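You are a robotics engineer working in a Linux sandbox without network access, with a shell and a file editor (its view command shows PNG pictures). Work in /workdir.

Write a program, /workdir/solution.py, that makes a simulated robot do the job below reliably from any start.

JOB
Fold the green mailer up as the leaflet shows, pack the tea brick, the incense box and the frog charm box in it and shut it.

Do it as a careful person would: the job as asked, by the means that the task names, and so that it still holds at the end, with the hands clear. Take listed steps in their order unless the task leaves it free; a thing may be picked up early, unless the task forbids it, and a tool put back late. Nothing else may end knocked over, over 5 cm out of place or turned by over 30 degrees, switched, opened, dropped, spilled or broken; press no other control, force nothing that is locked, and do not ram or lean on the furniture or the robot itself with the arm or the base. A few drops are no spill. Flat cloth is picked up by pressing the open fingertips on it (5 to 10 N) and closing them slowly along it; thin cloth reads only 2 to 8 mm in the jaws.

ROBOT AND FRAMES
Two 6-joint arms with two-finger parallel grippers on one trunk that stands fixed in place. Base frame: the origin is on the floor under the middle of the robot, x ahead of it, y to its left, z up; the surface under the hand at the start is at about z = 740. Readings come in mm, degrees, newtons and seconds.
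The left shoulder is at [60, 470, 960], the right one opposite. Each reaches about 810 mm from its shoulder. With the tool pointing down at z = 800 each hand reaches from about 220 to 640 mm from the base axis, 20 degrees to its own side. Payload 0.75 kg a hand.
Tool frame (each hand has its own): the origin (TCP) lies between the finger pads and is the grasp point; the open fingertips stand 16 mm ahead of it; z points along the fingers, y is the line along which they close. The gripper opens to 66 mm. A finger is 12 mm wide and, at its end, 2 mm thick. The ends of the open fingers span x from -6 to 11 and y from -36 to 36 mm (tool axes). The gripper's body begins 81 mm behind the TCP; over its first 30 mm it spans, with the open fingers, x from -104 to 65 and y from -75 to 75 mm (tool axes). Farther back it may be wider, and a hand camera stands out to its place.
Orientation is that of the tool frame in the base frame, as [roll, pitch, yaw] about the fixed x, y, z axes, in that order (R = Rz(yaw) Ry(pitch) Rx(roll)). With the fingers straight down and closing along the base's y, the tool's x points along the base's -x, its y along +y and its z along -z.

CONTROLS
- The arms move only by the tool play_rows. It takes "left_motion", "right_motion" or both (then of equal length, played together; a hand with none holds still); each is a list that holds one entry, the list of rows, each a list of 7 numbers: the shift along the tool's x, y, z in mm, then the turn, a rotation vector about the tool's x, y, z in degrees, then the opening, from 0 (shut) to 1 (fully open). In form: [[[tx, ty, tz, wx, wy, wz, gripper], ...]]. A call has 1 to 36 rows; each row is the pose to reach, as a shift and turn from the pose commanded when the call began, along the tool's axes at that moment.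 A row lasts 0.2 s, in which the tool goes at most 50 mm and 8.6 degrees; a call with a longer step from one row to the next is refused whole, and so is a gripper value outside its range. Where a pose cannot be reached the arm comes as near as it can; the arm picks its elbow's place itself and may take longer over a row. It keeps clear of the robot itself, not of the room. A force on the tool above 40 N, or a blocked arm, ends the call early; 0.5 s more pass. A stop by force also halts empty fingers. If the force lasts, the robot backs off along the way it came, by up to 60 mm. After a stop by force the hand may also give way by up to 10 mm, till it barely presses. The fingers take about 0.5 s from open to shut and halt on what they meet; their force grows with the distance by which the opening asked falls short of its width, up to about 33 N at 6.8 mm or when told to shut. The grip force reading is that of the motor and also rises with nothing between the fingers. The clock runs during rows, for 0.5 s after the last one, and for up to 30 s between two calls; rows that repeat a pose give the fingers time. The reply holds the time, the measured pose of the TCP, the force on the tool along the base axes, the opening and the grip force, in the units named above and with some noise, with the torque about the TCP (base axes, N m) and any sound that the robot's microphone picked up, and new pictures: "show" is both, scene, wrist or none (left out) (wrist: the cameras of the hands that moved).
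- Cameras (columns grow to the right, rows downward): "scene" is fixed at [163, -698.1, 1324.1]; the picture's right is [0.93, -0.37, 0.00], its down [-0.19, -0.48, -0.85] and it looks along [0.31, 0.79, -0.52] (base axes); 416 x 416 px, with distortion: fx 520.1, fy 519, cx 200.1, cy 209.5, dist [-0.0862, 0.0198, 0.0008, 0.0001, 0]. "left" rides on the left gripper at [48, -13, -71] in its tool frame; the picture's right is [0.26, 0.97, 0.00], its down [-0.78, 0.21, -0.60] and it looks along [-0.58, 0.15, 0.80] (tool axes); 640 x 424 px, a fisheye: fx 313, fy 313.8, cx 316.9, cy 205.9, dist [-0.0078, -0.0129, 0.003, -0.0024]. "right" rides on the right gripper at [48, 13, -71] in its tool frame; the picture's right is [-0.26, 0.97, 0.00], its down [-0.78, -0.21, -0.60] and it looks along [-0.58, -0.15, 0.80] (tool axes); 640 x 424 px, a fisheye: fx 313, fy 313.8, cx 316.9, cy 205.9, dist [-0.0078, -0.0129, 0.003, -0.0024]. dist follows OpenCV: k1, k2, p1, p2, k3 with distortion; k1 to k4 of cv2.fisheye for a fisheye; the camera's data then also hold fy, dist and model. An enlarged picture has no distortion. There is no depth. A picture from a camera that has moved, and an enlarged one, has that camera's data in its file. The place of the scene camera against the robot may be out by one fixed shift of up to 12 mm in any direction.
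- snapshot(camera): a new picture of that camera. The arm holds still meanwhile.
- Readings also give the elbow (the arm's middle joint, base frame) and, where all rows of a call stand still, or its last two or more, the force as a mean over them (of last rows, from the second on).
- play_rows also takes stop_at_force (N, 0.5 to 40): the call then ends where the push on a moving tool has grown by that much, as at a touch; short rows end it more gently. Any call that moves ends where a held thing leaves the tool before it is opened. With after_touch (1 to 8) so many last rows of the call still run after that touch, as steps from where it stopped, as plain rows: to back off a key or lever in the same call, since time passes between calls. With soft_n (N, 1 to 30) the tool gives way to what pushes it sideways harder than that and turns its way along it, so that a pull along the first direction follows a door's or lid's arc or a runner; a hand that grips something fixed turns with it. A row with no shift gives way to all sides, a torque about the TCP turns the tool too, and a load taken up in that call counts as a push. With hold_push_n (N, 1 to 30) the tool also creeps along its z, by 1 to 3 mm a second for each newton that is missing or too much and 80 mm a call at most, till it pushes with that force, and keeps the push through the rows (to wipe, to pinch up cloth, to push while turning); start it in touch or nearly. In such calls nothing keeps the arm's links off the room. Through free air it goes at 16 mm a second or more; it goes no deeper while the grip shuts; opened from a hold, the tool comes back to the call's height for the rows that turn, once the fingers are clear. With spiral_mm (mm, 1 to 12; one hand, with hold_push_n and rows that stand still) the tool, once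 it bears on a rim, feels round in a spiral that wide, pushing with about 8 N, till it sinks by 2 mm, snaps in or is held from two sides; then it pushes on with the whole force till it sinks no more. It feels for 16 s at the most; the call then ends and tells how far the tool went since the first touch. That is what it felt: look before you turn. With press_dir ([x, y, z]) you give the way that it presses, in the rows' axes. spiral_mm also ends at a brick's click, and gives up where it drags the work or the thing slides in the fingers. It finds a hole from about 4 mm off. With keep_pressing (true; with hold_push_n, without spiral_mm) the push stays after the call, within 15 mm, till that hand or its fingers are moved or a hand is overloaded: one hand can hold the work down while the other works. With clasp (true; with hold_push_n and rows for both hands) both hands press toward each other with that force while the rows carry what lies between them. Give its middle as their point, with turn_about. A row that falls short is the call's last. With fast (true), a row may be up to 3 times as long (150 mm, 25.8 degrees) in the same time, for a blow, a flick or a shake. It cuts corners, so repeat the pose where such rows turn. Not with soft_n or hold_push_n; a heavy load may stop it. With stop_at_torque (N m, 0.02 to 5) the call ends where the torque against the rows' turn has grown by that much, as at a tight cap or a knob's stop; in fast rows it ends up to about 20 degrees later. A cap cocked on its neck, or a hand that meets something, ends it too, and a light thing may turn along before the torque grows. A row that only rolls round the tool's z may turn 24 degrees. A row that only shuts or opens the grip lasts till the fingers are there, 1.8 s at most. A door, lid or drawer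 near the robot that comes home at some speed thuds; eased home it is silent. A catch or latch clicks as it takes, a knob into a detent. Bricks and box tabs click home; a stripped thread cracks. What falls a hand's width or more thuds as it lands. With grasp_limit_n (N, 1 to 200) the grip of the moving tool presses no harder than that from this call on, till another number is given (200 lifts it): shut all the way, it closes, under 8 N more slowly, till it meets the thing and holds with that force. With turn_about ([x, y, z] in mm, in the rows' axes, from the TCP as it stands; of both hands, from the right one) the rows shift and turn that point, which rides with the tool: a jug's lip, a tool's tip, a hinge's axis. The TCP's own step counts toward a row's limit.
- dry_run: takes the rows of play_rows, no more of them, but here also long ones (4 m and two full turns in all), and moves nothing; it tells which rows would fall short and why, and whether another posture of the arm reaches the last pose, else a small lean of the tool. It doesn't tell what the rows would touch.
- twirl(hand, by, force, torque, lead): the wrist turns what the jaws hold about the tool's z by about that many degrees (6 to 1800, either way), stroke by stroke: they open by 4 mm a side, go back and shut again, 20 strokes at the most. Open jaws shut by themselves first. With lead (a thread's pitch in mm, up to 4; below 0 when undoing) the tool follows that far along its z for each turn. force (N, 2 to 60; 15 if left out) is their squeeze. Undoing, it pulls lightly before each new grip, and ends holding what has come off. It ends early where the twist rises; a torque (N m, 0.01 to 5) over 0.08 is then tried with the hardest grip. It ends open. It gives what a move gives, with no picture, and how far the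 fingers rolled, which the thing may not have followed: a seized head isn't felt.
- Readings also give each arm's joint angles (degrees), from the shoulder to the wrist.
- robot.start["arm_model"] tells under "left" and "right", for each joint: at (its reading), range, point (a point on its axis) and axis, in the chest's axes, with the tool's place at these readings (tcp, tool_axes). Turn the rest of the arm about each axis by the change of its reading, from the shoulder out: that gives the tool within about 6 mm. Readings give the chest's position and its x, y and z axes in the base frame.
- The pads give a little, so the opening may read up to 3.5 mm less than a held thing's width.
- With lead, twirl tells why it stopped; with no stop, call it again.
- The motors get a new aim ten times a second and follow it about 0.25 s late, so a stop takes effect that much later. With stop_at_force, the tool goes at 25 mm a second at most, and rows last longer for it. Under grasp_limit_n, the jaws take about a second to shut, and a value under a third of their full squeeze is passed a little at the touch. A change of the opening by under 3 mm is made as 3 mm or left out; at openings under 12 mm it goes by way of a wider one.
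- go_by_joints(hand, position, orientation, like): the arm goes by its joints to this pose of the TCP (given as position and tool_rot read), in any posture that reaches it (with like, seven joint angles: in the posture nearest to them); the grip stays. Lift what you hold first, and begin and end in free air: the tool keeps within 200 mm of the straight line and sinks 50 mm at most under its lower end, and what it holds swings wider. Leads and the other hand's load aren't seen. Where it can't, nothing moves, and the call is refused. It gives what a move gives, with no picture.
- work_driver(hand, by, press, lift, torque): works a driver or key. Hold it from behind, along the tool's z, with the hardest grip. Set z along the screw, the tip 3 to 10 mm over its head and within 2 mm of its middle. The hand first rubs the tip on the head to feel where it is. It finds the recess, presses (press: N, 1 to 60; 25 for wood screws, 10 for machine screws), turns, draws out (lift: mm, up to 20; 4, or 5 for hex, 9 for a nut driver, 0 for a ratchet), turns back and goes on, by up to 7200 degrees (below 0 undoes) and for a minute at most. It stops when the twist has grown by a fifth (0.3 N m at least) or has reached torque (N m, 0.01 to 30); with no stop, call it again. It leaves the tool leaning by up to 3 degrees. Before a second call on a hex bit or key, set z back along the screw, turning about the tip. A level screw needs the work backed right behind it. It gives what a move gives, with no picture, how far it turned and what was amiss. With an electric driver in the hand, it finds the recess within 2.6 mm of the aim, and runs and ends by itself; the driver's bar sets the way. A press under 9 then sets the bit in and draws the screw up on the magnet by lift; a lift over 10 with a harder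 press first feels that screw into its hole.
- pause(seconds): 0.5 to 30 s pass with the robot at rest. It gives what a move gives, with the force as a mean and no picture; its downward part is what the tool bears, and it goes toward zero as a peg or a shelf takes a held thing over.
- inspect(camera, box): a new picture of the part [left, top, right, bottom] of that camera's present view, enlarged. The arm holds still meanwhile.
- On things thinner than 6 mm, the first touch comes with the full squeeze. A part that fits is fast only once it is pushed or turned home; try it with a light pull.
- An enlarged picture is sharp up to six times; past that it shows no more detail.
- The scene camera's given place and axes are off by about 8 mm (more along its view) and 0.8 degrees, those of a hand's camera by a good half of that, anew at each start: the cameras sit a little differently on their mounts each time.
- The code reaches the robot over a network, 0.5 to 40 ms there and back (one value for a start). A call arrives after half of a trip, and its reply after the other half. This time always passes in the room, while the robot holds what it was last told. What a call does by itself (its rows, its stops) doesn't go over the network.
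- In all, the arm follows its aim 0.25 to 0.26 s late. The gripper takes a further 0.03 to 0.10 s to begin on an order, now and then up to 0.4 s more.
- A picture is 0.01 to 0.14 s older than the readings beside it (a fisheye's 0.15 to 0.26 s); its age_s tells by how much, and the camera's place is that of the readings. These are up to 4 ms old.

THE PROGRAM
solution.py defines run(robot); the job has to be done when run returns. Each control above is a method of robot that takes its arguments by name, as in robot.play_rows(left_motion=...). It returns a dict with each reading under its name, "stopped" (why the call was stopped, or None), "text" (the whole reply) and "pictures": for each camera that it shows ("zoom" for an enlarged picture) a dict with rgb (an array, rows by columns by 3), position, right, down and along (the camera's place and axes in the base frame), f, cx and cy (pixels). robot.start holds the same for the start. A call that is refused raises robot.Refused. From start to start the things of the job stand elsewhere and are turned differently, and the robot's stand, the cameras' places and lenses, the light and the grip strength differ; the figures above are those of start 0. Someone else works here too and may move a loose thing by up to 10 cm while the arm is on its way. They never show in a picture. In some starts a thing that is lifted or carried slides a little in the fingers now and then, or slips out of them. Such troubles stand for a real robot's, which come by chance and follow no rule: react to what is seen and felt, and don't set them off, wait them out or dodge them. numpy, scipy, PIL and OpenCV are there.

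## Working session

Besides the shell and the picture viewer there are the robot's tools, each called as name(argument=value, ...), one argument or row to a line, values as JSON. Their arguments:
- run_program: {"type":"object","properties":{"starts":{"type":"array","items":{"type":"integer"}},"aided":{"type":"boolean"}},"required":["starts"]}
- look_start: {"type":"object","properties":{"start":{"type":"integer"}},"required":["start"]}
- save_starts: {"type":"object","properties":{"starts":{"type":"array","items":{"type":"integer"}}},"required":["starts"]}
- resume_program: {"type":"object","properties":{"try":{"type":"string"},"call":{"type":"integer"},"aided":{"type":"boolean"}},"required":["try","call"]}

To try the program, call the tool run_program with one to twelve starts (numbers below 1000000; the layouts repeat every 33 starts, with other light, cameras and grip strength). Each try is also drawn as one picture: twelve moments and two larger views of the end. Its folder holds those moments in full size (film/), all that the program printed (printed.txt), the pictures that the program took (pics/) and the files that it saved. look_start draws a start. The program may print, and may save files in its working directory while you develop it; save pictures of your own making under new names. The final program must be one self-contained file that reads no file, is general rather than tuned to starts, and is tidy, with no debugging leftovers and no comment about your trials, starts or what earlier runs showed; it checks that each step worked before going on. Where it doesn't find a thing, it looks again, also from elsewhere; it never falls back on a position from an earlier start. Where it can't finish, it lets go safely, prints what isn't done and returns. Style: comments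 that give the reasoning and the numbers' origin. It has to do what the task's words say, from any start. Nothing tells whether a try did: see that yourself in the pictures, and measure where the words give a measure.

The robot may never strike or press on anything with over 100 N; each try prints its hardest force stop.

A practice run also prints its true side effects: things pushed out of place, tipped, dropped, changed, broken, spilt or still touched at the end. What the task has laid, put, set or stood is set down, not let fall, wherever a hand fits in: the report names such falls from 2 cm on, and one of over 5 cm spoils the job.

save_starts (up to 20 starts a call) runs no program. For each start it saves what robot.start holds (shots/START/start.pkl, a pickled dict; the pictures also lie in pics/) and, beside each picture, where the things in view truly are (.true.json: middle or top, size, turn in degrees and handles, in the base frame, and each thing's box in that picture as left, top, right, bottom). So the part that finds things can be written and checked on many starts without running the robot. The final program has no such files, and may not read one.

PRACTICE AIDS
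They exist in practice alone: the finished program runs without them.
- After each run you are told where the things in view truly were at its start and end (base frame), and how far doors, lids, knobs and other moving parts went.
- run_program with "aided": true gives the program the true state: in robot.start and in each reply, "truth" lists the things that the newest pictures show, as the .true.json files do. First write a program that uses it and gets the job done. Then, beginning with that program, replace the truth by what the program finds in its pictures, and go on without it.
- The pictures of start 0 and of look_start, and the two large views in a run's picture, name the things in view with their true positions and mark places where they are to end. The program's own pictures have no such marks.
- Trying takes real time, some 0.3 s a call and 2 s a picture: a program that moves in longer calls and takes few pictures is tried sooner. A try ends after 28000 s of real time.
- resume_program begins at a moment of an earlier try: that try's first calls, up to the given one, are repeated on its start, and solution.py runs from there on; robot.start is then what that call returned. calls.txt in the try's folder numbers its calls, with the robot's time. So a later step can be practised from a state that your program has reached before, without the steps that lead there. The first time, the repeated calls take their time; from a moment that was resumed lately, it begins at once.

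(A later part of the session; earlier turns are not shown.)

run_program(
  starts=[33,35,37,38,41,43,45,47],
  aided=true,
)

```text
start 33: the program ran to its end; ended at 2215 s after 761 calls; force stops 0; side effects: none; picture: runs/109_start33/film.png
truly, at the start (base frame, mm): green mailer middle [309.0, 25.0, 741.0], turned -65.0 degrees; tea brick middle [473.0, 244.0, 748.0], turned -164.0 degrees; green mailer inside top [313.0, 27.0, 743.0], turned -65.0 degrees; incense box middle [494.0, -119.0, 748.0], turned 6.0 degrees; frog charm box middle [559.0, -213.0, 748.0], turned 26.0 degrees; green mailer right inner wall middle [390.0, -152.0, 741.0], turned to -0.0 degrees (shut 90.0, open 0.0); green mailer right wall top middle [375.0, -119.0, 741.0], turned to -0.0 degrees (shut 90.0, open 0.0); green mailer right outer wall middle [360.0, -86.0, 741.0], turned to -0.0 degrees (shut 90.0, open 0.0); green mailer right front ear middle [279.0, -107.0, 741.0], turned to -0.0 degrees (shut 90.0, open 0.0); green mailer right back ear middle [429.0, -38.0, 741.0], turned to 0.0 degrees (shut 90.0, open 0.0); green mailer right lid wing middle [502.0, 2.0, 741.0], turned to 0.0 degrees (shut 90.0, open 0.0); green mailer left back ear middle [340.0, 157.0, 741.0], turned to 0.0 degrees (shut 90.0, open 0.0); green mailer front wall middle [233.0, -10.0, 741.0], turned to 0.0 degrees (shut 90.0, open 0.0); green mailer left outer wall middle [258.0, 136.0, 741.0], turned to -0.0 degrees (shut 90.0, open 0.0); green mailer left wall top middle [243.0, 169.0, 741.0], turned to -0.0 degrees (shut 90.0, open 0.0); green mailer back wall middle [386.0, 60.0, 741.0], turned to -0.0 degrees (shut 90.0, open 0.0)
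truly, at the end (base frame, mm): green mailer right wall top middle [390.0, -79.0, 808.0], turned to 94.8 degrees (shut 90.0, open 0.0); green mailer left wall top middle [396.0, 91.0, 808.0], turned to 94.8 degrees (shut 90.0, open 0.0); green mailer right outer wall middle [390.0, -83.0, 775.0], turned to 89.6 degrees (shut 90.0, open 0.0); green mailer right lid wing middle [392.0, -71.0, 782.0], turned to 91.5 degrees (shut 90.0, open 0.0); green mailer right inner wall middle [390.0, -76.0, 775.0], turned to 84.6 degrees (shut 90.0, open 0.0); green mailer left outer wall middle [396.0, 94.0, 775.0], turned to 89.6 degrees (shut 90.0, open 0.0); green mailer left lid wing middle [397.0, 82.0, 782.0], turned to 90.4 degrees (shut 90.0, open 0.0); green mailer left inner wall middle [396.0, 87.0, 775.0], turned to 84.5 degrees (shut 90.0, open 0.0); green mailer lid middle [393.0, 6.0, 806.0], turned to 91.5 degrees (shut 90.0, open 0.0); green mailer front wall middle [342.0, 7.0, 775.0], turned to 89.2 degrees (shut 90.0, open 0.0); green mailer tuck flap middle [345.0, 7.0, 774.0], turned to 88.1 degrees (shut 90.0, open 0.0); green mailer back wall middle [443.0, 4.0, 775.0], turned to 91.1 degrees (shut 90.0, open 0.0); small yellow cup middle [360.0, -450.0, 759.0], turned -90.0 degrees; small teal cup middle [450.0, -450.0, 759.0], turned -90.0 degrees; small white cup middle [540.0, -450.0, 759.0], turned -90.0 degrees; stepped side middle [475.0, -540.0, 811.0], turned -90.0 degrees
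truly, parts that move: green mailer right inner wall turns from 90 (shut) to 0 (open) degrees: -0 at the start, -0 to 112.3 on the way, 84.6 at the end; green mailer right wall top turns from 90 (shut) to 0 (open) degrees: -0 at the start, -0.2 to 98.7 on the way, 94.8 at the end; green mailer right outer wall turns from 90 (shut) to 0 (open) degrees: -0 at the start, -0.1 to 90.4 on the way, 89.6 at the end; green mailer right front ear turns from 90 (shut) to 0 (open) degrees: -0 at the start, -30.2 to 172 on the way, 89.4 at the end; green mailer right back ear turns from 90 (shut) to 0 (open) degrees: 0 at the start, -33.4 to 169 on the way, 89.5 at the end; green mailer right lid wing turns from 90 (shut) to 0 (open) degrees: 0 at the start, 0 to 168.8 on the way, 91.5 at the end; green mailer left back ear turns from 90 (shut) to 0 (open) degrees: 0 at the start, -33.4 to 172 on the way, 89.5 at the end; green mailer front wall turns from 90 (shut) to 0 (open) degrees: 0 at the start, 0 to 149.7 on the way, 89.2 at the end
END 761 2215.3

start 35: the program ran to its end; ended at 1810 s after 618 calls; force stops 0; side effects: none; picture: runs/109_start35/film.png
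truly, at the start (base frame, mm): green mailer middle [245.0, -103.0, 741.0], turned -92.0 degrees; tea brick middle [529.0, 277.0, 748.0], turned 173.0 degrees; green mailer inside top [249.0, -103.0, 743.0], turned -92.0 degrees; incense box middle [540.0, -205.0, 748.0], turned -133.0 degrees; frog charm box middle [553.0, -331.0, 748.0], turned 160.0 degrees; green mailer left back ear middle [331.0, 1.0, 741.0], turned to 0.0 degrees (shut 90.0, open 0.0); green mailer left lid wing middle [414.0, -7.0, 741.0], turned to 0.0 degrees (shut 90.0, open 0.0); green mailer left wall top middle [250.0, 56.0, 741.0], turned to -0.0 degrees (shut 90.0, open 0.0); green mailer left outer wall middle [249.0, 19.0, 741.0], turned to -0.0 degrees (shut 90.0, open 0.0); green mailer left inner wall middle [251.0, 91.0, 741.0], turned to -0.0 degrees (shut 90.0, open 0.0); green mailer back wall middle [329.0, -106.0, 741.0], turned to -0.0 degrees (shut 90.0, open 0.0); green mailer lid middle [411.0, -108.0, 741.0], turned to -0.0 degrees (shut 90.0, open 0.0); green mailer right lid wing middle [408.0, -210.0, 741.0], turned to 0.0 degrees (shut 90.0, open 0.0); green mailer left front ear middle [166.0, 6.0, 741.0], turned to -0.0 degrees (shut 90.0, open 0.0); green mailer right back ear middle [324.0, -213.0, 741.0], turned to 0.0 degrees (shut 90.0, open 0.0); green mailer tuck flap middle [490.0, -111.0, 741.0], turned to -0.0 degrees (shut 90.0, open 0.0)
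truly, at the end (base frame, mm): green mailer right wall top middle [400.0, -84.0, 808.0], turned to 94.9 degrees (shut 90.0, open 0.0); green mailer left wall top middle [399.0, 87.0, 808.0], turned to 94.8 degrees (shut 90.0, open 0.0); green mailer right outer wall middle [400.0, -87.0, 775.0], turned to 89.6 degrees (shut 90.0, open 0.0); green mailer right lid wing middle [402.0, -75.0, 782.0], turned to 90.2 degrees (shut 90.0, open 0.0); green mailer right inner wall middle [400.0, -80.0, 775.0], turned to 84.5 degrees (shut 90.0, open 0.0); green mailer left outer wall middle [399.0, 90.0, 775.0], turned to 89.6 degrees (shut 90.0, open 0.0); green mailer left lid wing middle [401.0, 78.0, 782.0], turned to 90.9 degrees (shut 90.0, open 0.0); green mailer left inner wall middle [399.0, 83.0, 775.0], turned to 84.6 degrees (shut 90.0, open 0.0); green mailer lid middle [400.0, 1.0, 806.0], turned to 91.5 degrees (shut 90.0, open 0.0); green mailer front wall middle [349.0, 1.0, 775.0], turned to 89.2 degrees (shut 90.0, open 0.0); green mailer tuck flap middle [352.0, 1.0, 774.0], turned to 88.1 degrees (shut 90.0, open 0.0); green mailer back wall middle [450.0, 2.0, 775.0], turned to 91.1 degrees (shut 90.0, open 0.0); small teal cup middle [400.0, -500.0, 759.0], turned -90.0 degrees; small yellow cup middle [310.0, -500.0, 759.0], turned -90.0 degrees; white mug lid middle [295.0, 490.0, 755.0], turned -90.0 degrees; small white cup middle [490.0, -500.0, 759.0], turned -90.0 degrees
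truly, parts that move: green mailer left back ear turns from 90 (shut) to 0 (open) degrees: 0 at the start, -29 to 172 on the way, 89.4 at the end; green mailer left lid wing turns from 90 (shut) to 0 (open) degrees: 0 at the start, 0 to 170 on the way, 90.9 at the end; green mailer left wall top turns from 90 (shut) to 0 (open) degrees: -0 at the start, -0.5 to 104 on the way, 94.8 at the end; green mailer left outer wall turns from 90 (shut) to 0 (open) degrees: -0 at the start, -0.4 to 90.5 on the way, 89.6 at the end; green mailer left inner wall turns from 90 (shut) to 0 (open) degrees: -0 at the start, -0 to 112.1 on the way, 84.6 at the end; green mailer back wall turns from 90 (shut) to 0 (open) degrees: -0 at the start, -0 to 149.2 on the way, 91.1 at the end; green mailer lid turns from 90 (shut) to 0 (open) degrees: -0 at the start, -2.5 to 91.5 on the way, 91.5 at the end; green mailer right lid wing turns from 90 (shut) to 0 (open) degrees: 0 at the start, 0 to 169.2 on the way, 90.2 at the end
END 618 1809.8

start 37: the program ran to its end; ended at 1394 s after 481 calls; force stops 0; side effects: none; picture: runs/109_start37/film.png
truly, at the start (base frame, mm): green mailer middle [314.0, -37.0, 741.0], turned -107.0 degrees; tea brick middle [591.0, 302.0, 748.0], turned -176.0 degrees; green mailer inside top [318.0, -38.0, 743.0], turned -107.0 degrees; incense box middle [591.0, -298.0, 748.0], turned 76.0 degrees; frog charm box middle [505.0, -339.0, 748.0], turned -179.0 degrees; green mailer left outer wall middle [350.0, 79.0, 741.0], turned to -0.0 degrees (shut 90.0, open 0.0); green mailer left wall top middle [360.0, 115.0, 741.0], turned to -0.0 degrees (shut 90.0, open 0.0); green mailer left front ear middle [266.0,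 89.0, 741.0], turned to -0.0 degrees (shut 90.0, open 0.0); green mailer left inner wall middle [371.0, 149.0, 741.0], turned to -0.0 degrees (shut 90.0, open 0.0); green mailer left back ear middle [424.0, 41.0, 741.0], turned to 0.0 degrees (shut 90.0, open 0.0); green mailer front wall middle [234.0, -13.0, 741.0], turned to 0.0 degrees (shut 90.0, open 0.0); green mailer right lid wing middle [443.0, -183.0, 741.0], turned to 0.0 degrees (shut 90.0, open 0.0); green mailer back wall middle [394.0, -62.0, 741.0], turned to -0.0 degrees (shut 90.0, open 0.0); green mailer right back ear middle [362.0, -164.0, 741.0], turned to 0.0 degrees (shut 90.0, open 0.0); green mailer left lid wing middle [502.0, 11.0, 741.0], turned to 0.0 degrees (shut 90.0, open 0.0); green mailer right inner wall middle [257.0, -224.0, 741.0], turned to -0.0 degrees (shut 90.0, open 0.0)
truly, at the end (base frame, mm): green mailer middle [398.0, 3.0, 741.0], turned -90.0 degrees; tea brick middle [591.0, 302.0, 748.0], turned -176.0 degrees; green mailer inside top [402.0, 3.0, 743.0], turned -90.0 degrees; incense box middle [591.0, -298.0, 748.0], turned 76.0 degrees; frog charm box middle [505.0, -339.0, 748.0], turned -179.0 degrees; green mailer right lid wing middle [458.0, -98.0, 856.0], turned to 1.3 degrees (shut 90.0, open 0.0); green mailer left lid wing middle [459.0, 105.0, 856.0], turned to 0.1 degrees (shut 90.0, open 0.0); green mailer left wall top middle [398.0, 134.0, 796.0], turned to 54.4 degrees (shut 90.0, open 0.0); green mailer left inner wall middle [398.0, 101.0, 806.0], turned to 63.7 degrees (shut 90.0, open 0.0); green mailer right inner wall middle [397.0, -192.0, 742.0], turned to 0.1 degrees (shut 90.0, open 0.0); green mailer right front ear middle [367.0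, -81.0, 775.0], turned to 92.8 degrees (shut 90.0, open 0.0); green mailer right wall top middle [398.0, -156.0, 742.0], turned to -0.1 degrees (shut 90.0, open 0.0); green mailer tuck flap middle [462.0, 3.0, 935.0], turned to 6.0 degrees (shut 90.0, open 0.0); green mailer right back ear middle [429.0, -82.0, 775.0], turned to 90.3 degrees (shut 90.0, open 0.0); green mailer right outer wall middle [398.0, -119.0, 742.0], turned to 0.2 degrees (shut 90.0, open 0.0); green mailer left outer wall middle [398.0, 113.0, 767.0], turned to 50.2 degrees (shut 90.0, open 0.0)
truly, parts that move: green mailer left outer wall turns from 90 (shut) to 0 (open) degrees: -0 at the start, -0 to 90.5 on the way, 50.2 at the end; green mailer left wall top turns from 90 (shut) to 0 (open) degrees: -0 at the start, -0.4 to 108.6 on the way, 54.4 at the end; green mailer left front ear turns from 90 (shut) to 0 (open) degrees: -0 at the start, -28.9 to 172 on the way, 89.4 at the end; green mailer left inner wall turns from 90 (shut) to 0 (open) degrees: -0 at the start, -0 to 112.3 on the way, 63.7 at the end; green mailer left back ear turns from 90 (shut) to 0 (open) degrees: 0 at the start, -29.2 to 170.4 on the way, 86.8 at the end; green mailer front wall turns from 90 (shut) to 0 (open) degrees: 0 at the start, 0 to 149.4 on the way, 86.7 at the end; green mailer right lid wing turns from 90 (shut) to 0 (open) degrees: 0 at the start, 0 to 7.1 on the way, 1.3 at the end; green mailer back wall turns from 90 (shut) to 0 (open) degrees: -0 at the start, -0 to 149.2 on the way, 84.5 at the end
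FAIL 475 Trouble('raising the side walls and rolling them in')

start 38: the program ran to its end; ended at 2198 s after 771 calls; force stops 0; side effects: none; picture: runs/109_start38/film.png
truly, at the start (base frame, mm): green mailer middle [309.0, 30.0, 741.0], turned -84.0 degrees; tea brick middle [446.0, 246.0, 748.0], turned 71.0 degrees; green mailer inside top [313.0, 30.0, 743.0], turned -84.0 degrees; incense box middle [415.0, -252.0, 748.0], turned -166.0 degrees; frog charm box middle [293.0, -269.0, 748.0], turned 23.0 degrees; green mailer left back ear middle [380.0, 145.0, 741.0], turned to 0.0 degrees (shut 90.0, open 0.0); green mailer left lid wing middle [463.0, 147.0, 741.0], turned to 0.0 degrees (shut 90.0, open 0.0); green mailer left outer wall middle [296.0, 151.0, 741.0], turned to -0.0 degrees (shut 90.0, open 0.0); green mailer left wall top middle [293.0, 188.0, 741.0], turned to -0.0 degrees (shut 90.0, open 0.0); green mailer left inner wall middle [289.0, 224.0, 741.0], turned to -0.0 degrees (shut 90.0, open 0.0); green mailer back wall middle [392.0, 38.0, 741.0], turned to -0.0 degrees (shut 90.0, open 0.0); green mailer lid middle [474.0, 46.0, 741.0], turned to -0.0 degrees (shut 90.0, open 0.0); green mailer left front ear middle [216.0, 128.0, 741.0], turned to -0.0 degrees (shut 90.0, open 0.0); green mailer right inner wall middle [328.0, -164.0, 741.0], turned to -0.0 degrees (shut 90.0, open 0.0); green mailer tuck flap middle [552.0, 54.0, 741.0], turned to -0.0 degrees (shut 90.0, open 0.0); green mailer right wall top middle [324.0, -128.0, 741.0], turned to -0.0 degrees (shut 90.0, open 0.0)
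truly, at the end (base frame, mm): green mailer left wall top middle [400.0, 86.0, 808.0], turned to 94.8 degrees (shut 90.0, open 0.0); green mailer right wall top middle [404.0, -85.0, 808.0], turned to 94.9 degrees (shut 90.0, open 0.0); green mailer left outer wall middle [400.0, 89.0, 775.0], turned to 89.6 degrees (shut 90.0, open 0.0); green mailer left lid wing middle [402.0, 77.0, 782.0], turned to 92.0 degrees (shut 90.0, open 0.0); green mailer left inner wall middle [400.0, 82.0, 775.0], turned to 84.5 degrees (shut 90.0, open 0.0); green mailer right outer wall middle [404.0, -88.0, 775.0], turned to 89.6 degrees (shut 90.0, open 0.0); green mailer right lid wing middle [406.0, -76.0, 782.0], turned to 90.8 degrees (shut 90.0, open 0.0); green mailer right inner wall middle [404.0, -81.0, 775.0], turned to 84.5 degrees (shut 90.0, open 0.0); green mailer lid middle [402.0, 1.0, 806.0], turned to 91.5 degrees (shut 90.0, open 0.0); green mailer front wall middle [351.0, -1.0, 775.0], turned to 89.2 degrees (shut 90.0, open 0.0); green mailer tuck flap middle [354.0, 0.0, 774.0], turned to 88.1 degrees (shut 90.0, open 0.0); green mailer back wall middle [452.0, 2.0, 775.0], turned to 91.1 degrees (shut 90.0, open 0.0); small teal cup middle [400.0, -450.0, 759.0], turned -90.0 degrees; small yellow cup middle [310.0, -450.0, 759.0], turned -90.0 degrees; small white cup middle [490.0, -450.0, 759.0], turned -90.0 degrees; leaflet middle [695.0, 146.0, 873.0], turned -81.0 degrees
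truly, parts that move: green mailer left back ear turns from 90 (shut) to 0 (open) degrees: 0 at the start, -28 to 169.3 on the way, 89.5 at the end; green mailer left lid wing turns from 90 (shut) to 0 (open) degrees: 0 at the start, 0 to 168.6 on the way, 92 at the end; green mailer left outer wall turns from 90 (shut) to 0 (open) degrees: -0 at the start, -0 to 90.4 on the way, 89.6 at the end; green mailer left wall top turns from 90 (shut) to 0 (open) degrees: -0 at the start, -0.5 to 113.6 on the way, 94.8 at the end; green mailer left inner wall turns from 90 (shut) to 0 (open) degrees: -0 at the start, -0 to 109.5 on the way, 84.5 at the end; green mailer back wall turns from 90 (shut) to 0 (open) degrees: -0 at the start, -0 to 148.9 on the way, 91.1 at the end; green mailer lid turns from 90 (shut) to 0 (open) degrees: -0 at the start, -1.5 to 91.5 on the way, 91.5 at the end; green mailer left front ear turns from 90 (shut) to 0 (open) degrees: -0 at the start, -29.4 to 171.7 on the way, 89.4 at the end
END 771 2197.6

start 41: the program ran to its end; ended at 2022 s after 702 calls; force stops 0; side effects: none; picture: runs/109_start41/film.png
truly, at the start (base frame, mm): green mailer middle [319.0, 35.0, 741.0], turned -99.0 degrees; tea brick middle [484.0, 343.0, 748.0], turned -163.0 degrees; green mailer inside top [323.0, 34.0, 743.0], turned -99.0 degrees; incense box middle [451.0, -265.0, 748.0], turned -13.0 degrees; frog charm box middle [531.0, -176.0, 748.0], turned 119.0 degrees; green mailer right wall top middle [293.0, -122.0, 741.0], turned to -0.0 degrees (shut 90.0, open 0.0); green mailer right inner wall middle [287.0, -157.0, 741.0], turned to -0.0 degrees (shut 90.0, open 0.0); green mailer right outer wall middle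 [299.0, -86.0, 741.0], turned to -0.0 degrees (shut 90.0, open 0.0); green mailer right back ear middle [383.0, -85.0, 741.0], turned to 0.0 degrees (shut 90.0, open 0.0); green mailer right front ear middle [220.0, -57.0, 741.0], turned to -0.0 degrees (shut 90.0, open 0.0); green mailer right lid wing middle [466.0, -93.0, 741.0], turned to 0.0 degrees (shut 90.0, open 0.0); green mailer front wall middle [236.0, 48.0, 741.0], turned to 0.0 degrees (shut 90.0, open 0.0); green mailer left front ear middle [255.0, 154.0, 741.0], turned to -0.0 degrees (shut 90.0, open 0.0); green mailer back wall middle [402.0, 21.0, 741.0], turned to -0.0 degrees (shut 90.0, open 0.0); green mailer left outer wall middle [339.0, 155.0, 741.0], turned to -0.0 degrees (shut 90.0, open 0.0); green mailer left wall top middle [345.0, 191.0, 741.0], turned to -0.0 degrees (shut 90.0, open 0.0)
truly, at the end (base frame, mm): green mailer left wall top middle [403.0, 88.0, 808.0], turned to 94.8 degrees (shut 90.0, open 0.0); green mailer right wall top middle [406.0, -83.0, 808.0], turned to 94.8 degrees (shut 90.0, open 0.0); green mailer left outer wall middle [402.0, 91.0, 775.0], turned to 89.6 degrees (shut 90.0, open 0.0); green mailer left lid wing middle [405.0, 79.0, 782.0], turned to 91.9 degrees (shut 90.0, open 0.0); green mailer left inner wall middle [403.0, 84.0, 775.0], turned to 84.6 degrees (shut 90.0, open 0.0); green mailer right outer wall middle [406.0, -86.0, 775.0], turned to 89.6 degrees (shut 90.0, open 0.0); green mailer right lid wing middle [407.0, -73.0, 782.0], turned to 92.6 degrees (shut 90.0, open 0.0); green mailer right inner wall middle [406.0, -79.0, 775.0], turned to 84.5 degrees (shut 90.0, open 0.0); green mailer lid middle [404.0, 2.0, 806.0],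 turned to 91.5 degrees (shut 90.0, open 0.0); small yellow cup middle [360.0, -400.0, 759.0], turned -90.0 degrees; small teal cup middle [450.0, -400.0, 759.0], turned -90.0 degrees; green mailer front wall middle [353.0, 2.0, 775.0], turned to 89.2 degrees (shut 90.0, open 0.0); green mailer tuck flap middle [356.0, 2.0, 774.0], turned to 88.1 degrees (shut 90.0, open 0.0); green mailer back wall middle [454.0, 3.0, 775.0], turned to 91.1 degrees (shut 90.0, open 0.0); small white cup middle [540.0, -400.0, 759.0], turned -90.0 degrees; stepped side middle [475.0, -490.0, 811.0], turned -90.0 degrees
truly, parts that move: green mailer right wall top turns from 90 (shut) to 0 (open) degrees: -0 at the start, -0.1 to 107.8 on the way, 94.8 at the end; green mailer right inner wall turns from 90 (shut) to 0 (open) degrees: -0 at the start, -0 to 115.1 on the way, 84.5 at the end; green mailer right outer wall turns from 90 (shut) to 0 (open) degrees: -0 at the start, -0 to 90.4 on the way, 89.6 at the end; green mailer right back ear turns from 90 (shut) to 0 (open) degrees: 0 at the start, -28.4 to 170.3 on the way, 89.5 at the end; green mailer right front ear turns from 90 (shut) to 0 (open) degrees: -0 at the start, -25.7 to 171.4 on the way, 89.4 at the end; green mailer right lid wing turns from 90 (shut) to 0 (open) degrees: 0 at the start, 0 to 168.1 on the way, 92.6 at the end; green mailer front wall turns from 90 (shut) to 0 (open) degrees: 0 at the start, 0 to 148 on the way, 89.2 at the end; green mailer left front ear turns from 90 (shut) to 0 (open) degrees: -0 at the start, -25.7 to 172 on the way, 89.4 at the end
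END 702 2021.9

start 43: the program ran to its end; ended at 2088 s after 711 calls; force stops 0; side effects: none; picture: runs/109_start43/film.png
truly, at the start (base frame, mm): green mailer middle [307.0, 92.0, 741.0], turned -106.0 degrees; tea brick middle [493.0, 357.0, 748.0], turned 175.0 degrees; green mailer inside top [311.0, 90.0, 743.0], turned -106.0 degrees; incense box middle [469.0, -150.0, 748.0], turned -18.0 degrees; frog charm box middle [554.0, -191.0, 748.0], turned -7.0 degrees; green mailer right back ear middle [356.0, -35.0, 741.0], turned to 0.0 degrees (shut 90.0, open 0.0); green mailer right wall top middle [262.0, -61.0, 741.0], turned to -0.0 degrees (shut 90.0, open 0.0); green mailer right inner wall middle [252.0, -95.0, 741.0], turned to -0.0 degrees (shut 90.0, open 0.0); green mailer right outer wall middle [272.0, -25.0, 741.0], turned to -0.0 degrees (shut 90.0, open 0.0); green mailer right lid wing middle [437.0, -53.0, 741.0], turned to 0.0 degrees (shut 90.0, open 0.0); green mailer left outer wall middle [341.0, 209.0, 741.0], turned to -0.0 degrees (shut 90.0, open 0.0); green mailer left front ear middle [258.0, 218.0, 741.0], turned to -0.0 degrees (shut 90.0, open 0.0); green mailer front wall middle [226.0, 115.0, 741.0], turned to 0.0 degrees (shut 90.0, open 0.0); green mailer left back ear middle [416.0, 171.0, 741.0], turned to 0.0 degrees (shut 90.0, open 0.0); green mailer left wall top middle [352.0, 244.0, 741.0], turned to -0.0 degrees (shut 90.0, open 0.0); green mailer back wall middle [387.0, 68.0, 741.0], turned to -0.0 degrees (shut 90.0, open 0.0)
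truly, at the end (base frame, mm): green mailer right wall top middle [392.0, -94.0, 808.0], turned to 94.9 degrees (shut 90.0, open 0.0); green mailer left wall top middle [385.0, 77.0, 808.0], turned to 94.8 degrees (shut 90.0, open 0.0); green mailer right outer wall middle [392.0, -97.0, 775.0], turned to 89.6 degrees (shut 90.0, open 0.0); green mailer right lid wing middle [393.0, -84.0, 782.0], turned to 92.2 degrees (shut 90.0, open 0.0); green mailer right inner wall middle [392.0, -90.0, 775.0], turned to 84.5 degrees (shut 90.0, open 0.0); green mailer left outer wall middle [385.0, 80.0, 775.0], turned to 89.6 degrees (shut 90.0, open 0.0); green mailer left lid wing middle [388.0, 67.0, 782.0], turned to 94.0 degrees (shut 90.0, open 0.0); green mailer left inner wall middle [385.0, 73.0, 775.0], turned to 84.6 degrees (shut 90.0, open 0.0); green mailer lid middle [389.0, -8.0, 806.0], turned to 91.5 degrees (shut 90.0, open 0.0); small yellow cup middle [360.0, -400.0, 759.0], turned -90.0 degrees; small teal cup middle [450.0, -400.0, 759.0], turned -90.0 degrees; green mailer front wall middle [338.0, -10.0, 775.0], turned to 89.2 degrees (shut 90.0, open 0.0); green mailer tuck flap middle [341.0, -10.0, 774.0], turned to 88.1 degrees (shut 90.0, open 0.0); green mailer back wall middle [438.0, -7.0, 775.0], turned to 91.1 degrees (shut 90.0, open 0.0); small white cup middle [540.0, -400.0, 759.0], turned -90.0 degrees; stepped side middle [475.0, -490.0, 811.0], turned -90.0 degrees
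truly, parts that move: green mailer right back ear turns from 90 (shut) to 0 (open) degrees: 0 at the start, -31.6 to 168.2 on the way, 89.5 at the end; green mailer right wall top turns from 90 (shut) to 0 (open) degrees: -0 at the start, -0.5 to 106.5 on the way, 94.9 at the end; green mailer right inner wall turns from 90 (shut) to 0 (open) degrees: -0 at the start, -0 to 112.3 on the way, 84.5 at the end; green mailer right outer wall turns from 90 (shut) to 0 (open) degrees: -0 at the start, -0 to 90.4 on the way, 89.6 at the end; green mailer right lid wing turns from 90 (shut) to 0 (open) degrees: 0 at the start, -0.3 to 168.6 on the way, 92.2 at the end; green mailer left outer wall turns from 90 (shut) to 0 (open) degrees: -0 at the start, -0.7 to 90.5 on the way, 89.6 at the end; green mailer left front ear turns from 90 (shut) to 0 (open) degrees: -0 at the start, -25.8 to 172 on the way, 89.4 at the end; green mailer front wall turns from 90 (shut) to 0 (open) degrees: 0 at the start, 0 to 148.1 on the way, 89.2 at the end
END 711 2088.1

start 45: the program ran to its end; ended at 1663 s after 582 calls; force stops 1, the hardest at 50 N; side effects: none; picture: runs/109_start45/film.png
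truly, at the start (base frame, mm): green mailer middle [287.0, -28.0, 741.0], turned -94.0 degrees; tea brick middle [461.0, 264.0, 748.0], turned -96.0 degrees; green mailer inside top [291.0, -28.0, 743.0], turned -94.0 degrees; incense box middle [529.0, -182.0, 748.0], turned 126.0 degrees; frog charm box middle [403.0, -250.0, 748.0], turned -151.0 degrees; green mailer left back ear middle [377.0, 73.0, 741.0], turned to 0.0 degrees (shut 90.0, open 0.0); green mailer left outer wall middle [296.0, 94.0, 741.0], turned to -0.0 degrees (shut 90.0, open 0.0); green mailer left wall top middle [298.0, 130.0, 741.0], turned to -0.0 degrees (shut 90.0, open 0.0); green mailer back wall middle [371.0, -34.0, 741.0], turned to -0.0 degrees (shut 90.0, open 0.0); green mailer right back ear middle [362.0, -141.0, 741.0], turned to 0.0 degrees (shut 90.0, open 0.0); green mailer left lid wing middle [460.0, 62.0, 741.0], turned to 0.0 degrees (shut 90.0, open 0.0); green mailer left inner wall middle [301.0, 166.0, 741.0], turned to -0.0 degrees (shut 90.0, open 0.0); green mailer right wall top middle [277.0, -187.0, 741.0], turned to -0.0 degrees (shut 90.0, open 0.0); green mailer right lid wing middle [446.0, -141.0, 741.0], turned to 0.0 degrees (shut 90.0, open 0.0); green mailer right outer wall middle [279.0, -150.0, 741.0], turned to -0.0 degrees (shut 90.0, open 0.0); green mailer right inner wall middle [274.0, -222.0, 741.0], turned to -0.0 degrees (shut 90.0, open 0.0)
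truly, at the end (base frame, mm): green mailer middle [394.0, -11.0, 741.0], turned -93.0 degrees; tea brick middle [528.0, 238.0, 748.0], turned 134.0 degrees; green mailer inside top [398.0, -11.0, 743.0], turned -93.0 degrees; incense box middle [530.0, -299.0, 748.0], turned 178.0 degrees; frog charm box middle [281.0, -308.0, 748.0], turned -90.0 degrees; green mailer right lid wing middle [451.0, -115.0, 856.0], turned to 1.3 degrees (shut 90.0, open 0.0); green mailer left wall top middle [401.0, 118.0, 797.0], turned to 53.9 degrees (shut 90.0, open 0.0); green mailer left lid wing middle [462.0, 88.0, 856.0], turned to 0.1 degrees (shut 90.0, open 0.0); green mailer left inner wall middle [399.0, 86.0, 809.0], turned to 60.0 degrees (shut 90.0, open 0.0); green mailer tuck flap middle [461.0, -14.0, 935.0], turned to 7.2 degrees (shut 90.0, open 0.0); green mailer left outer wall middle [400.0, 98.0, 768.0], turned to 51.6 degrees (shut 90.0, open 0.0); green mailer left front ear middle [368.0, 76.0, 775.0], turned to 89.5 degrees (shut 90.0, open 0.0); green mailer right inner wall middle [384.0, -205.0, 742.0], turned to 0.1 degrees (shut 90.0, open 0.0); green mailer right front ear middle [360.0, -93.0, 775.0], turned to 92.5 degrees (shut 90.0, open 0.0); green mailer right wall top middle [386.0, -169.0, 742.0], turned to -0.1 degrees (shut 90.0, open 0.0); green mailer right back ear middle [422.0, -97.0, 776.0], turned to 91.2 degrees (shut 90.0, open 0.0)
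truly, parts that move: green mailer left back ear turns from 90 (shut) to 0 (open) degrees: 0 at the start, -32.5 to 172 on the way, 86.6 at the end; green mailer left outer wall turns from 90 (shut) to 0 (open) degrees: -0 at the start, -1.5 to 90.5 on the way, 51.6 at the end; green mailer left wall top turns from 90 (shut) to 0 (open) degrees: -0 at the start, -0.7 to 115.4 on the way, 53.9 at the end; green mailer back wall turns from 90 (shut) to 0 (open) degrees: -0 at the start, -0 to 150.2 on the way, 83.4 at the end; green mailer right back ear turns from 90 (shut) to 0 (open) degrees: 0 at the start, -32.5 to 172 on the way, 91.2 at the end; green mailer left lid wing turns from 90 (shut) to 0 (open) degrees: 0 at the start, 0 to 0.1 on the way, 0.1 at the end; green mailer left inner wall turns from 90 (shut) to 0 (open) degrees: -0 at the start, -0 to 111.9 on the way, 60 at the end; green mailer right wall top turns from 90 (shut) to 0 (open) degrees: -0 at the start, -0.2 to 0.1 on the way, -0.1 at the end
FAIL 578 Trouble('raising the side walls and rolling them in')

start 47: the program ran to its end; ended at 2236 s after 781 calls; force stops 0; side effects: none; picture: runs/109_start47/film.png
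truly, at the start (base frame, mm): green mailer middle [336.0, 28.0, 741.0], turned -83.0 degrees; tea brick middle [613.0, 257.0, 748.0], turned -56.0 degrees; green mailer inside top [340.0, 29.0, 743.0], turned -83.0 degrees; incense box middle [611.0, -247.0, 748.0], turned 165.0 degrees; frog charm box middle [409.0, -309.0, 748.0], turned 163.0 degrees; green mailer right inner wall middle [361.0, -165.0, 741.0], turned to -0.0 degrees (shut 90.0, open 0.0); green mailer left outer wall middle [320.0, 149.0, 741.0], turned to -0.0 degrees (shut 90.0, open 0.0); green mailer left wall top middle [315.0, 186.0, 741.0], turned to -0.0 degrees (shut 90.0, open 0.0); green mailer right wall top middle [357.0, -129.0, 741.0], turned to -0.0 degrees (shut 90.0, open 0.0); green mailer left back ear middle [404.0, 145.0, 741.0], turned to 0.0 degrees (shut 90.0, open 0.0); green mailer left inner wall middle [311.0, 221.0, 741.0], turned to -0.0 degrees (shut 90.0, open 0.0); green mailer left front ear middle [240.0, 124.0, 741.0], turned to -0.0 degrees (shut 90.0, open 0.0); green mailer right outer wall middle [352.0, -93.0, 741.0], turned to -0.0 degrees (shut 90.0, open 0.0); green mailer back wall middle [419.0, 39.0, 741.0], turned to -0.0 degrees (shut 90.0, open 0.0); green mailer front wall middle [253.0, 17.0, 741.0], turned to 0.0 degrees (shut 90.0, open 0.0); green mailer right front ear middle [268.0, -89.0, 741.0], turned to -0.0 degrees (shut 90.0, open 0.0)
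truly, at the end (base frame, mm): green mailer right wall top middle [412.0, -91.0, 808.0], turned to 94.5 degrees (shut 90.0, open 0.0); green mailer left wall top middle [410.0, 79.0, 808.0], turned to 94.9 degrees (shut 90.0, open 0.0); green mailer right outer wall middle [412.0, -95.0, 775.0], turned to 89.6 degrees (shut 90.0, open 0.0); green mailer right lid wing middle [414.0, -82.0, 782.0], turned to 93.5 degrees (shut 90.0, open 0.0); green mailer right inner wall middle [412.0, -87.0, 775.0], turned to 84.9 degrees (shut 90.0, open 0.0); green mailer left outer wall middle [410.0, 82.0, 775.0], turned to 89.6 degrees (shut 90.0, open 0.0); green mailer left lid wing middle [412.0, 70.0, 782.0], turned to 91.2 degrees (shut 90.0, open 0.0); green mailer left inner wall middle [410.0, 75.0, 775.0], turned to 84.5 degrees (shut 90.0, open 0.0); green mailer lid middle [411.0, -6.0, 806.0], turned to 91.5 degrees (shut 90.0, open 0.0); green mailer front wall middle [360.0, -7.0, 775.0], turned to 89.2 degrees (shut 90.0, open 0.0); green mailer tuck flap middle [363.0, -7.0, 774.0], turned to 88.1 degrees (shut 90.0, open 0.0); green mailer back wall middle [461.0, -6.0, 775.0], turned to 91.1 degrees (shut 90.0, open 0.0); white mug lid middle [345.0, 490.0, 755.0], turned -90.0 degrees; small yellow cup middle [360.0, -500.0, 759.0], turned -90.0 degrees; small teal cup middle [450.0, -500.0, 759.0], turned -90.0 degrees; small white cup middle [540.0, -500.0, 759.0], turned -90.0 degrees
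truly, parts that move: green mailer right inner wall turns from 90 (shut) to 0 (open) degrees: -0 at the start, -0 to 113.2 on the way, 84.9 at the end; green mailer left outer wall turns from 90 (shut) to 0 (open) degrees: -0 at the start, -0 to 90.5 on the way, 89.6 at the end; green mailer left wall top turns from 90 (shut) to 0 (open) degrees: -0 at the start, -0.1 to 108.9 on the way, 94.9 at the end; green mailer right wall top turns from 90 (shut) to 0 (open) degrees: -0 at the start, -0.2 to 100.1 on the way, 94.5 at the end; green mailer left back ear turns from 90 (shut) to 0 (open) degrees: 0 at the start, -30.2 to 171.4 on the way, 89.5 at the end; green mailer left inner wall turns from 90 (shut) to 0 (open) degrees: -0 at the start, -0 to 112.7 on the way, 84.5 at the end; green mailer left front ear turns from 90 (shut) to 0 (open) degrees: -0 at the start, -26.3 to 172 on the way, 89.4 at the end; green mailer right outer wall turns from 90 (shut) to 0 (open) degrees: -0 at the start, -0 to 90.4 on the way, 89.6 at the end
END 781 2236.4
```

```bash
cd /workdir; sed -n '/def roll_side/,$p' src/g_fold.py; grep -v 'choose\|press \[' runs/109_start37/trace.txt | sed -n '/mark fold_ears/,$p' | cut -c1-190 | head -90
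```

```text
    def roll_side(self, last_try):
        if not self.other.push.any() or self.aim(self.other).at[2] < 30:
            self.hands_off()
            self.locate()
            stroke = sum(self.crease_stroke() + self.roll_stroke(), [])
            self.hold_front(self.sweep(self.own, stroke + [stroke[-1].moved(90 * UP, grip=.5)]), force=14)
        if self.fold(('side', 1)) < 75:
            self.locked.discard(self.side)
            self.roll_over()
            if not self.stays_rolled():
                return
        self.press_home()
        # A wall that stays through press after press is home, even if its click went unheard.
        if self.stays_rolled() and (self.side in self.locked or last_try):
            hidden = [*SIDE_CREASES, ('front ear', 1), ('back ear', 1)]
            self.mailer = self.shaped(dict.fromkeys([*hidden, 'front', 'back'], 90))
            self.creases = [name for name in self.creases if name not in map(self.key, hidden)]
            self.locked.add(self.side)
            self.let_go(self.other)

301 == mark fold_ears t 860.7
301 # standing the back wall up -1 stage 0 [0] m 417 3 4 
301 # sliding the mailer into place -1 stage 0 [0] m 417 3 4 
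304      slide [  0. 175.   4.] [ 0.  0. -1.]
305      slide [   0. -175.    4.] [ 0.  0. -1.]
309    slid at -8 174 2 miss 0.2 0.7 -1.5 F 7 -1 14 gap 0.0 | oF 5 -1 10 | m 395.0 5.7 1.4 0.0 
314 look 2 0 mis 0 d 0.7 0.4 -0.1
314 # sliding the mailer into place 1 stage 1 [1] m 398 -1 1 
314      pin [  0. -40.   3.] [ 0.2 -0.  -1. ] 10.4
320 look 1 0 mis 0 d 0.8 0.6 -0.2
324    there at 44 116 116 miss 1.9 -0.1 3.0 F 5 -1 -1 gap 0.0 | oF 2 2 21 | m 395.4 5.4 1.7 0.0 back=93 lid=3 W-=7
329 look 1 0 mis 0 d 0.0 0.2 -0.2 back=86
329 # standing the back wall up -1 stage 1 [1] m 398 -1 1 back=86 W-=2
329 # raising the side walls and rolling them in 1 stage 0 [0, 0, 0] m 398 -1 1 
333      pin [6. 0. 3.] [ 0.2 -0.  -1. ] 11.4
340 look 1 0 mis 0 d 1.2 0.1 -0.0
348    loaded at 22 207 4 miss -0.6 4.2 -0.5 F -1 15 12 gap 43.6 | oF 1 -7 28 | m 395.6 6.4 1.7 0.0 
349    up at 14 151 64 miss -8.5 -10.5 -3.6 F 1 -1 -1 gap 4.5 | oF 1 -6 28 | m 395.7 4.9 1.1 0.0 lid=1 I+=29
354 look 1 0 mis 0 d 1.2 0.1 0.2 T+=13 I+=14
354 # raising the side walls and rolling them in 1 stage 1 [1, 0, 0] m 399 -2 1 
356      pin [  6. -40.   3.] [ 0.2 -0.  -1. ] 12.0
361 look 1 0 mis 0 d 1.1 -0.2 0.2
363    cam at -10 147 52 miss -0.4 2.3 -1.1 F 0 1 0 gap 46.2 | oF 4 3 22 | m 396.2 5.8 1.2 0.0 S+=8 T+=10 I+=62
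364    pinched at -9 167 58 miss 1.0 -0.4 0.7 F 2 -2 -0 gap 1.8 | oF 3 3 21 | m 396.2 5.6 1.3 0.0 S+=15 I+=56
365    pulled at -11 115 107 miss -1.2 2.8 -5.8 F 2 -3 -5 gap 1.8 | oF 2 1 20 | m 395.4 5.6 1.7 0.0 S+=70 T+=-0 I+=20
369 look 1 0 mis 0 d 1.6 0.3 0.1 S+=27 T+=21 I+=20
369 # raising the side walls and rolling them in 1 stage 2 [1, 1, 0] m 399 -1 1 S+=40 I+=31
375 LOOK 2 0 mis 0 d 0.3 0.1 -0.0 WRONG T+=1+19
380    front held at -7 212 252 miss 0.3 0.5 1.3 F -0 -0 -0 gap 63.6 | oF -1 1 11 | m 394.6 5.1 1.0 0.0 front=92 back=84 S+=32
381 look 1 0 mis 0 d 1.0 0.5 -0.1 front=92
387    ironed at -18 176 109 miss 0.5 0.9 2.6 F -1 1 -0 gap 0.0 | oF -0 -0 11 | m 394.6 5.0 1.0 0.0 BE+=85 S+=46 T+=57 I+=24
389    stood at -11 69 60 miss -0.2 3.9 -1.9 F -1 7 -1 gap 63.5 | oF 1 -4 12 | m 394.8 4.6 0.7 0.0 BE+=91 S+=90 I+=30
390    rolled at -16 67 48 miss 1.5 0.2 5.2 F -1 3 1 gap 46.2 | oF -1 -4 14 | m 397.4 3.0 -1.0 0.0 T+=64 I+=61
391    over at -3 83 15 miss 1.1 -2.1 3.9 F 1 -1 -0 gap 15.4 | oF 0 -0 12 | m 398.2 2.0 -1.2 0.0 FE+=91 T+=68 I+=108
393    down at -7 85 7 miss -4.7 -0.4 -7.0 F 1 -4 12 gap 9.1 | oF 0 0 10 | m 397.4 2.6 -0.5 0.0 BE+=90 I+=111
395    down at -8 85 7 miss -5.7 0.3 -7.1 F 3 -6 19 gap 8.5 | oF 3 3 10 | m 396.8 3.4 -0.1 0.0 
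403 LOOK 1 1 mis 600 d 1.1 0.4 -0.1 S+=90 T+=85 I+=90 WRONG I+=63+27
408    12 at -0 83 71 miss -0.0 0.2 1.4 F 1 -1 11 gap 0.0 | oF 0 0 10 | m 396.9 3.7 -0.0 0.0 FE+=89 BE+=86 S+=50 T+=54 I+=64
409    21 at -0 84 71 miss -0.0 0.8 1.2 F 1 -0 18 gap 0.0 | oF -0 1 11 | m 396.9 3.7 -0.0 0.0 I+=65
410    27 at 0 84 71 miss 0.1 0.9 1.1 F 3 -2 24 gap 0.0 | oF -0 1 11 | m 396.6 3.8 0.2 0.0 T+=52
416 look 1 1 mis 0 d 0.5 0.6 0.2 S+=50 T+=47 I+=63
416 # raising the side walls and rolling them in 1 stage 2 [1, 1, 1] m 399 -3 -0 
420    ironed at -17 176 108 miss 1.0 0.9 1.7 F -0 -1 -0 gap 0.0 | oF -0 0 10 | m 396.6 3.8 0.2 0.0 S+=43 T+=59 I+=31
422    stood at -11 69 60 miss 0.5 3.7 -1.3 F -5 11 -3 gap 64.0 | oF 0 -7 14 | m 396.8 3.8 -0.0 0.0 FE+=91 BE+=90 S+=90 I+=44
423    rolled at -16 66 45 miss 2.0 -0.4 2.3 F -1 2 -0 gap 47.1 | oF 1 -3 12 | m 399.4 1.6 -1.7 0.0 FE+=94 T+=63 I+=64
424    over at -3 82 14 miss 1.0 -3.4 2.9 F 2 -4 0 gap 16.1 | oF 1 -2 12 | m 399.8 1.0 -2.0 0.0 FE+=91 T+=71 I+=104
426    down at -3 84 12 miss -1.2 -1.2 -1.9 F 4 -6 14 gap 8.8 | oF 1 1 10 | m 399.8 0.8 -1.9 0.0 T+=69 I+=111
428    down at -3 84 12 miss -1.2 -1.0 -1.9 F 5 -6 18 gap 8.6 | oF -0 -0 10 | m 399.8 0.8 -1.9 0.0 
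436 LOOK 1 1 mis 0 d 0.4 0.4 0.2 S+=90 T+=85 I+=90 WRONG I+=108-18
441    12 at -1 83 71 miss -1.3 -0.2 1.0 F 1 -2 8 gap 0.0 | oF 2 0 10 | m 399.1 1.7 -1.3 0.0 I+=107
442    21 at -1 83 71 miss -1.2 -0.1 0.9 F 4 -3 19 gap 0.0 | oF 1 0 10 | m 399.1 1.7 -1.3 0.0 
443    27 at -1 83 71 miss -1.1 -0.1 0.8 F 2 -2 27 gap 0.0 | oF 3 1 10 | m 399.1 1.7 -1.3 0.0 
449 LOOK 1 1 mis 0 d 0.5 0.3 0.1 S+=90 T+=-6 I+=90 WRONG T+=70-76
449 # raising the side walls and rolling them in 1 stage 2 [1, 1, 2] m 402 -5 -2 
454    12 at 1 84 72 miss 1.1 0.7 2.2 F -1 3 8 gap 0.0 | oF 2 -2 10 | m 399.1 1.7 -1.3 0.0 T+=71 I+=104
455    21 at 1 84 72 miss 1.1 0.7 2.1 F 1 2 17 gap 0.0 | oF 1 -0 10 | m 399.1 1.7 -1.3 0.0 
456    27 at 1 84 72 miss 1.0 0.8 1.9 F 2 -1 24 gap 0.0 | oF 2 -0 10 | m 399.1 1.7 -1.3 0.0 I+=102
462 LOOK 1 1 mis 0 d 0.7 0.3 0.2 S+=90 T+=-6 I+=90 WRONG T+=72-78
462 # raising the side walls and rolling them in 1 stage 2 [1, 1, 3] m 402 -5 -2 
467    12 at -0 84 71 miss -0.3 0.8 1.0 F 1 1 7 gap 0.0 | oF 2 -1 11 | m 399.1 2.0 -1.2 0.0 BE+=86 S+=50 T+=56 I+=62
468    21 at -0 84 71 miss -0.2 1.3 0.8 F 2 -1 19 gap 0.0 | oF 1 0 11 | m 399.1 2.0 -1.2 0.0 
469    27 at -0 84 71 miss -0.2 1.5 0.6 F 2 -1 23 gap 0.0 | oF 1 0 11 | m 399.1 2.0 -1.2 0.0 I+=64
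475 look 1 1 mis 0 d 0.3 0.5 0.2 S+=50 T+=46 I+=56
475 # raising the side walls and rolling them in 1 stage 2 [1, 1, 4] m 401 -5 -1 
475 TROUBLE Trouble('raising the side walls and rolling them in') ['trial:2221', 'make_sides:2002', 'achieve:1919']
```

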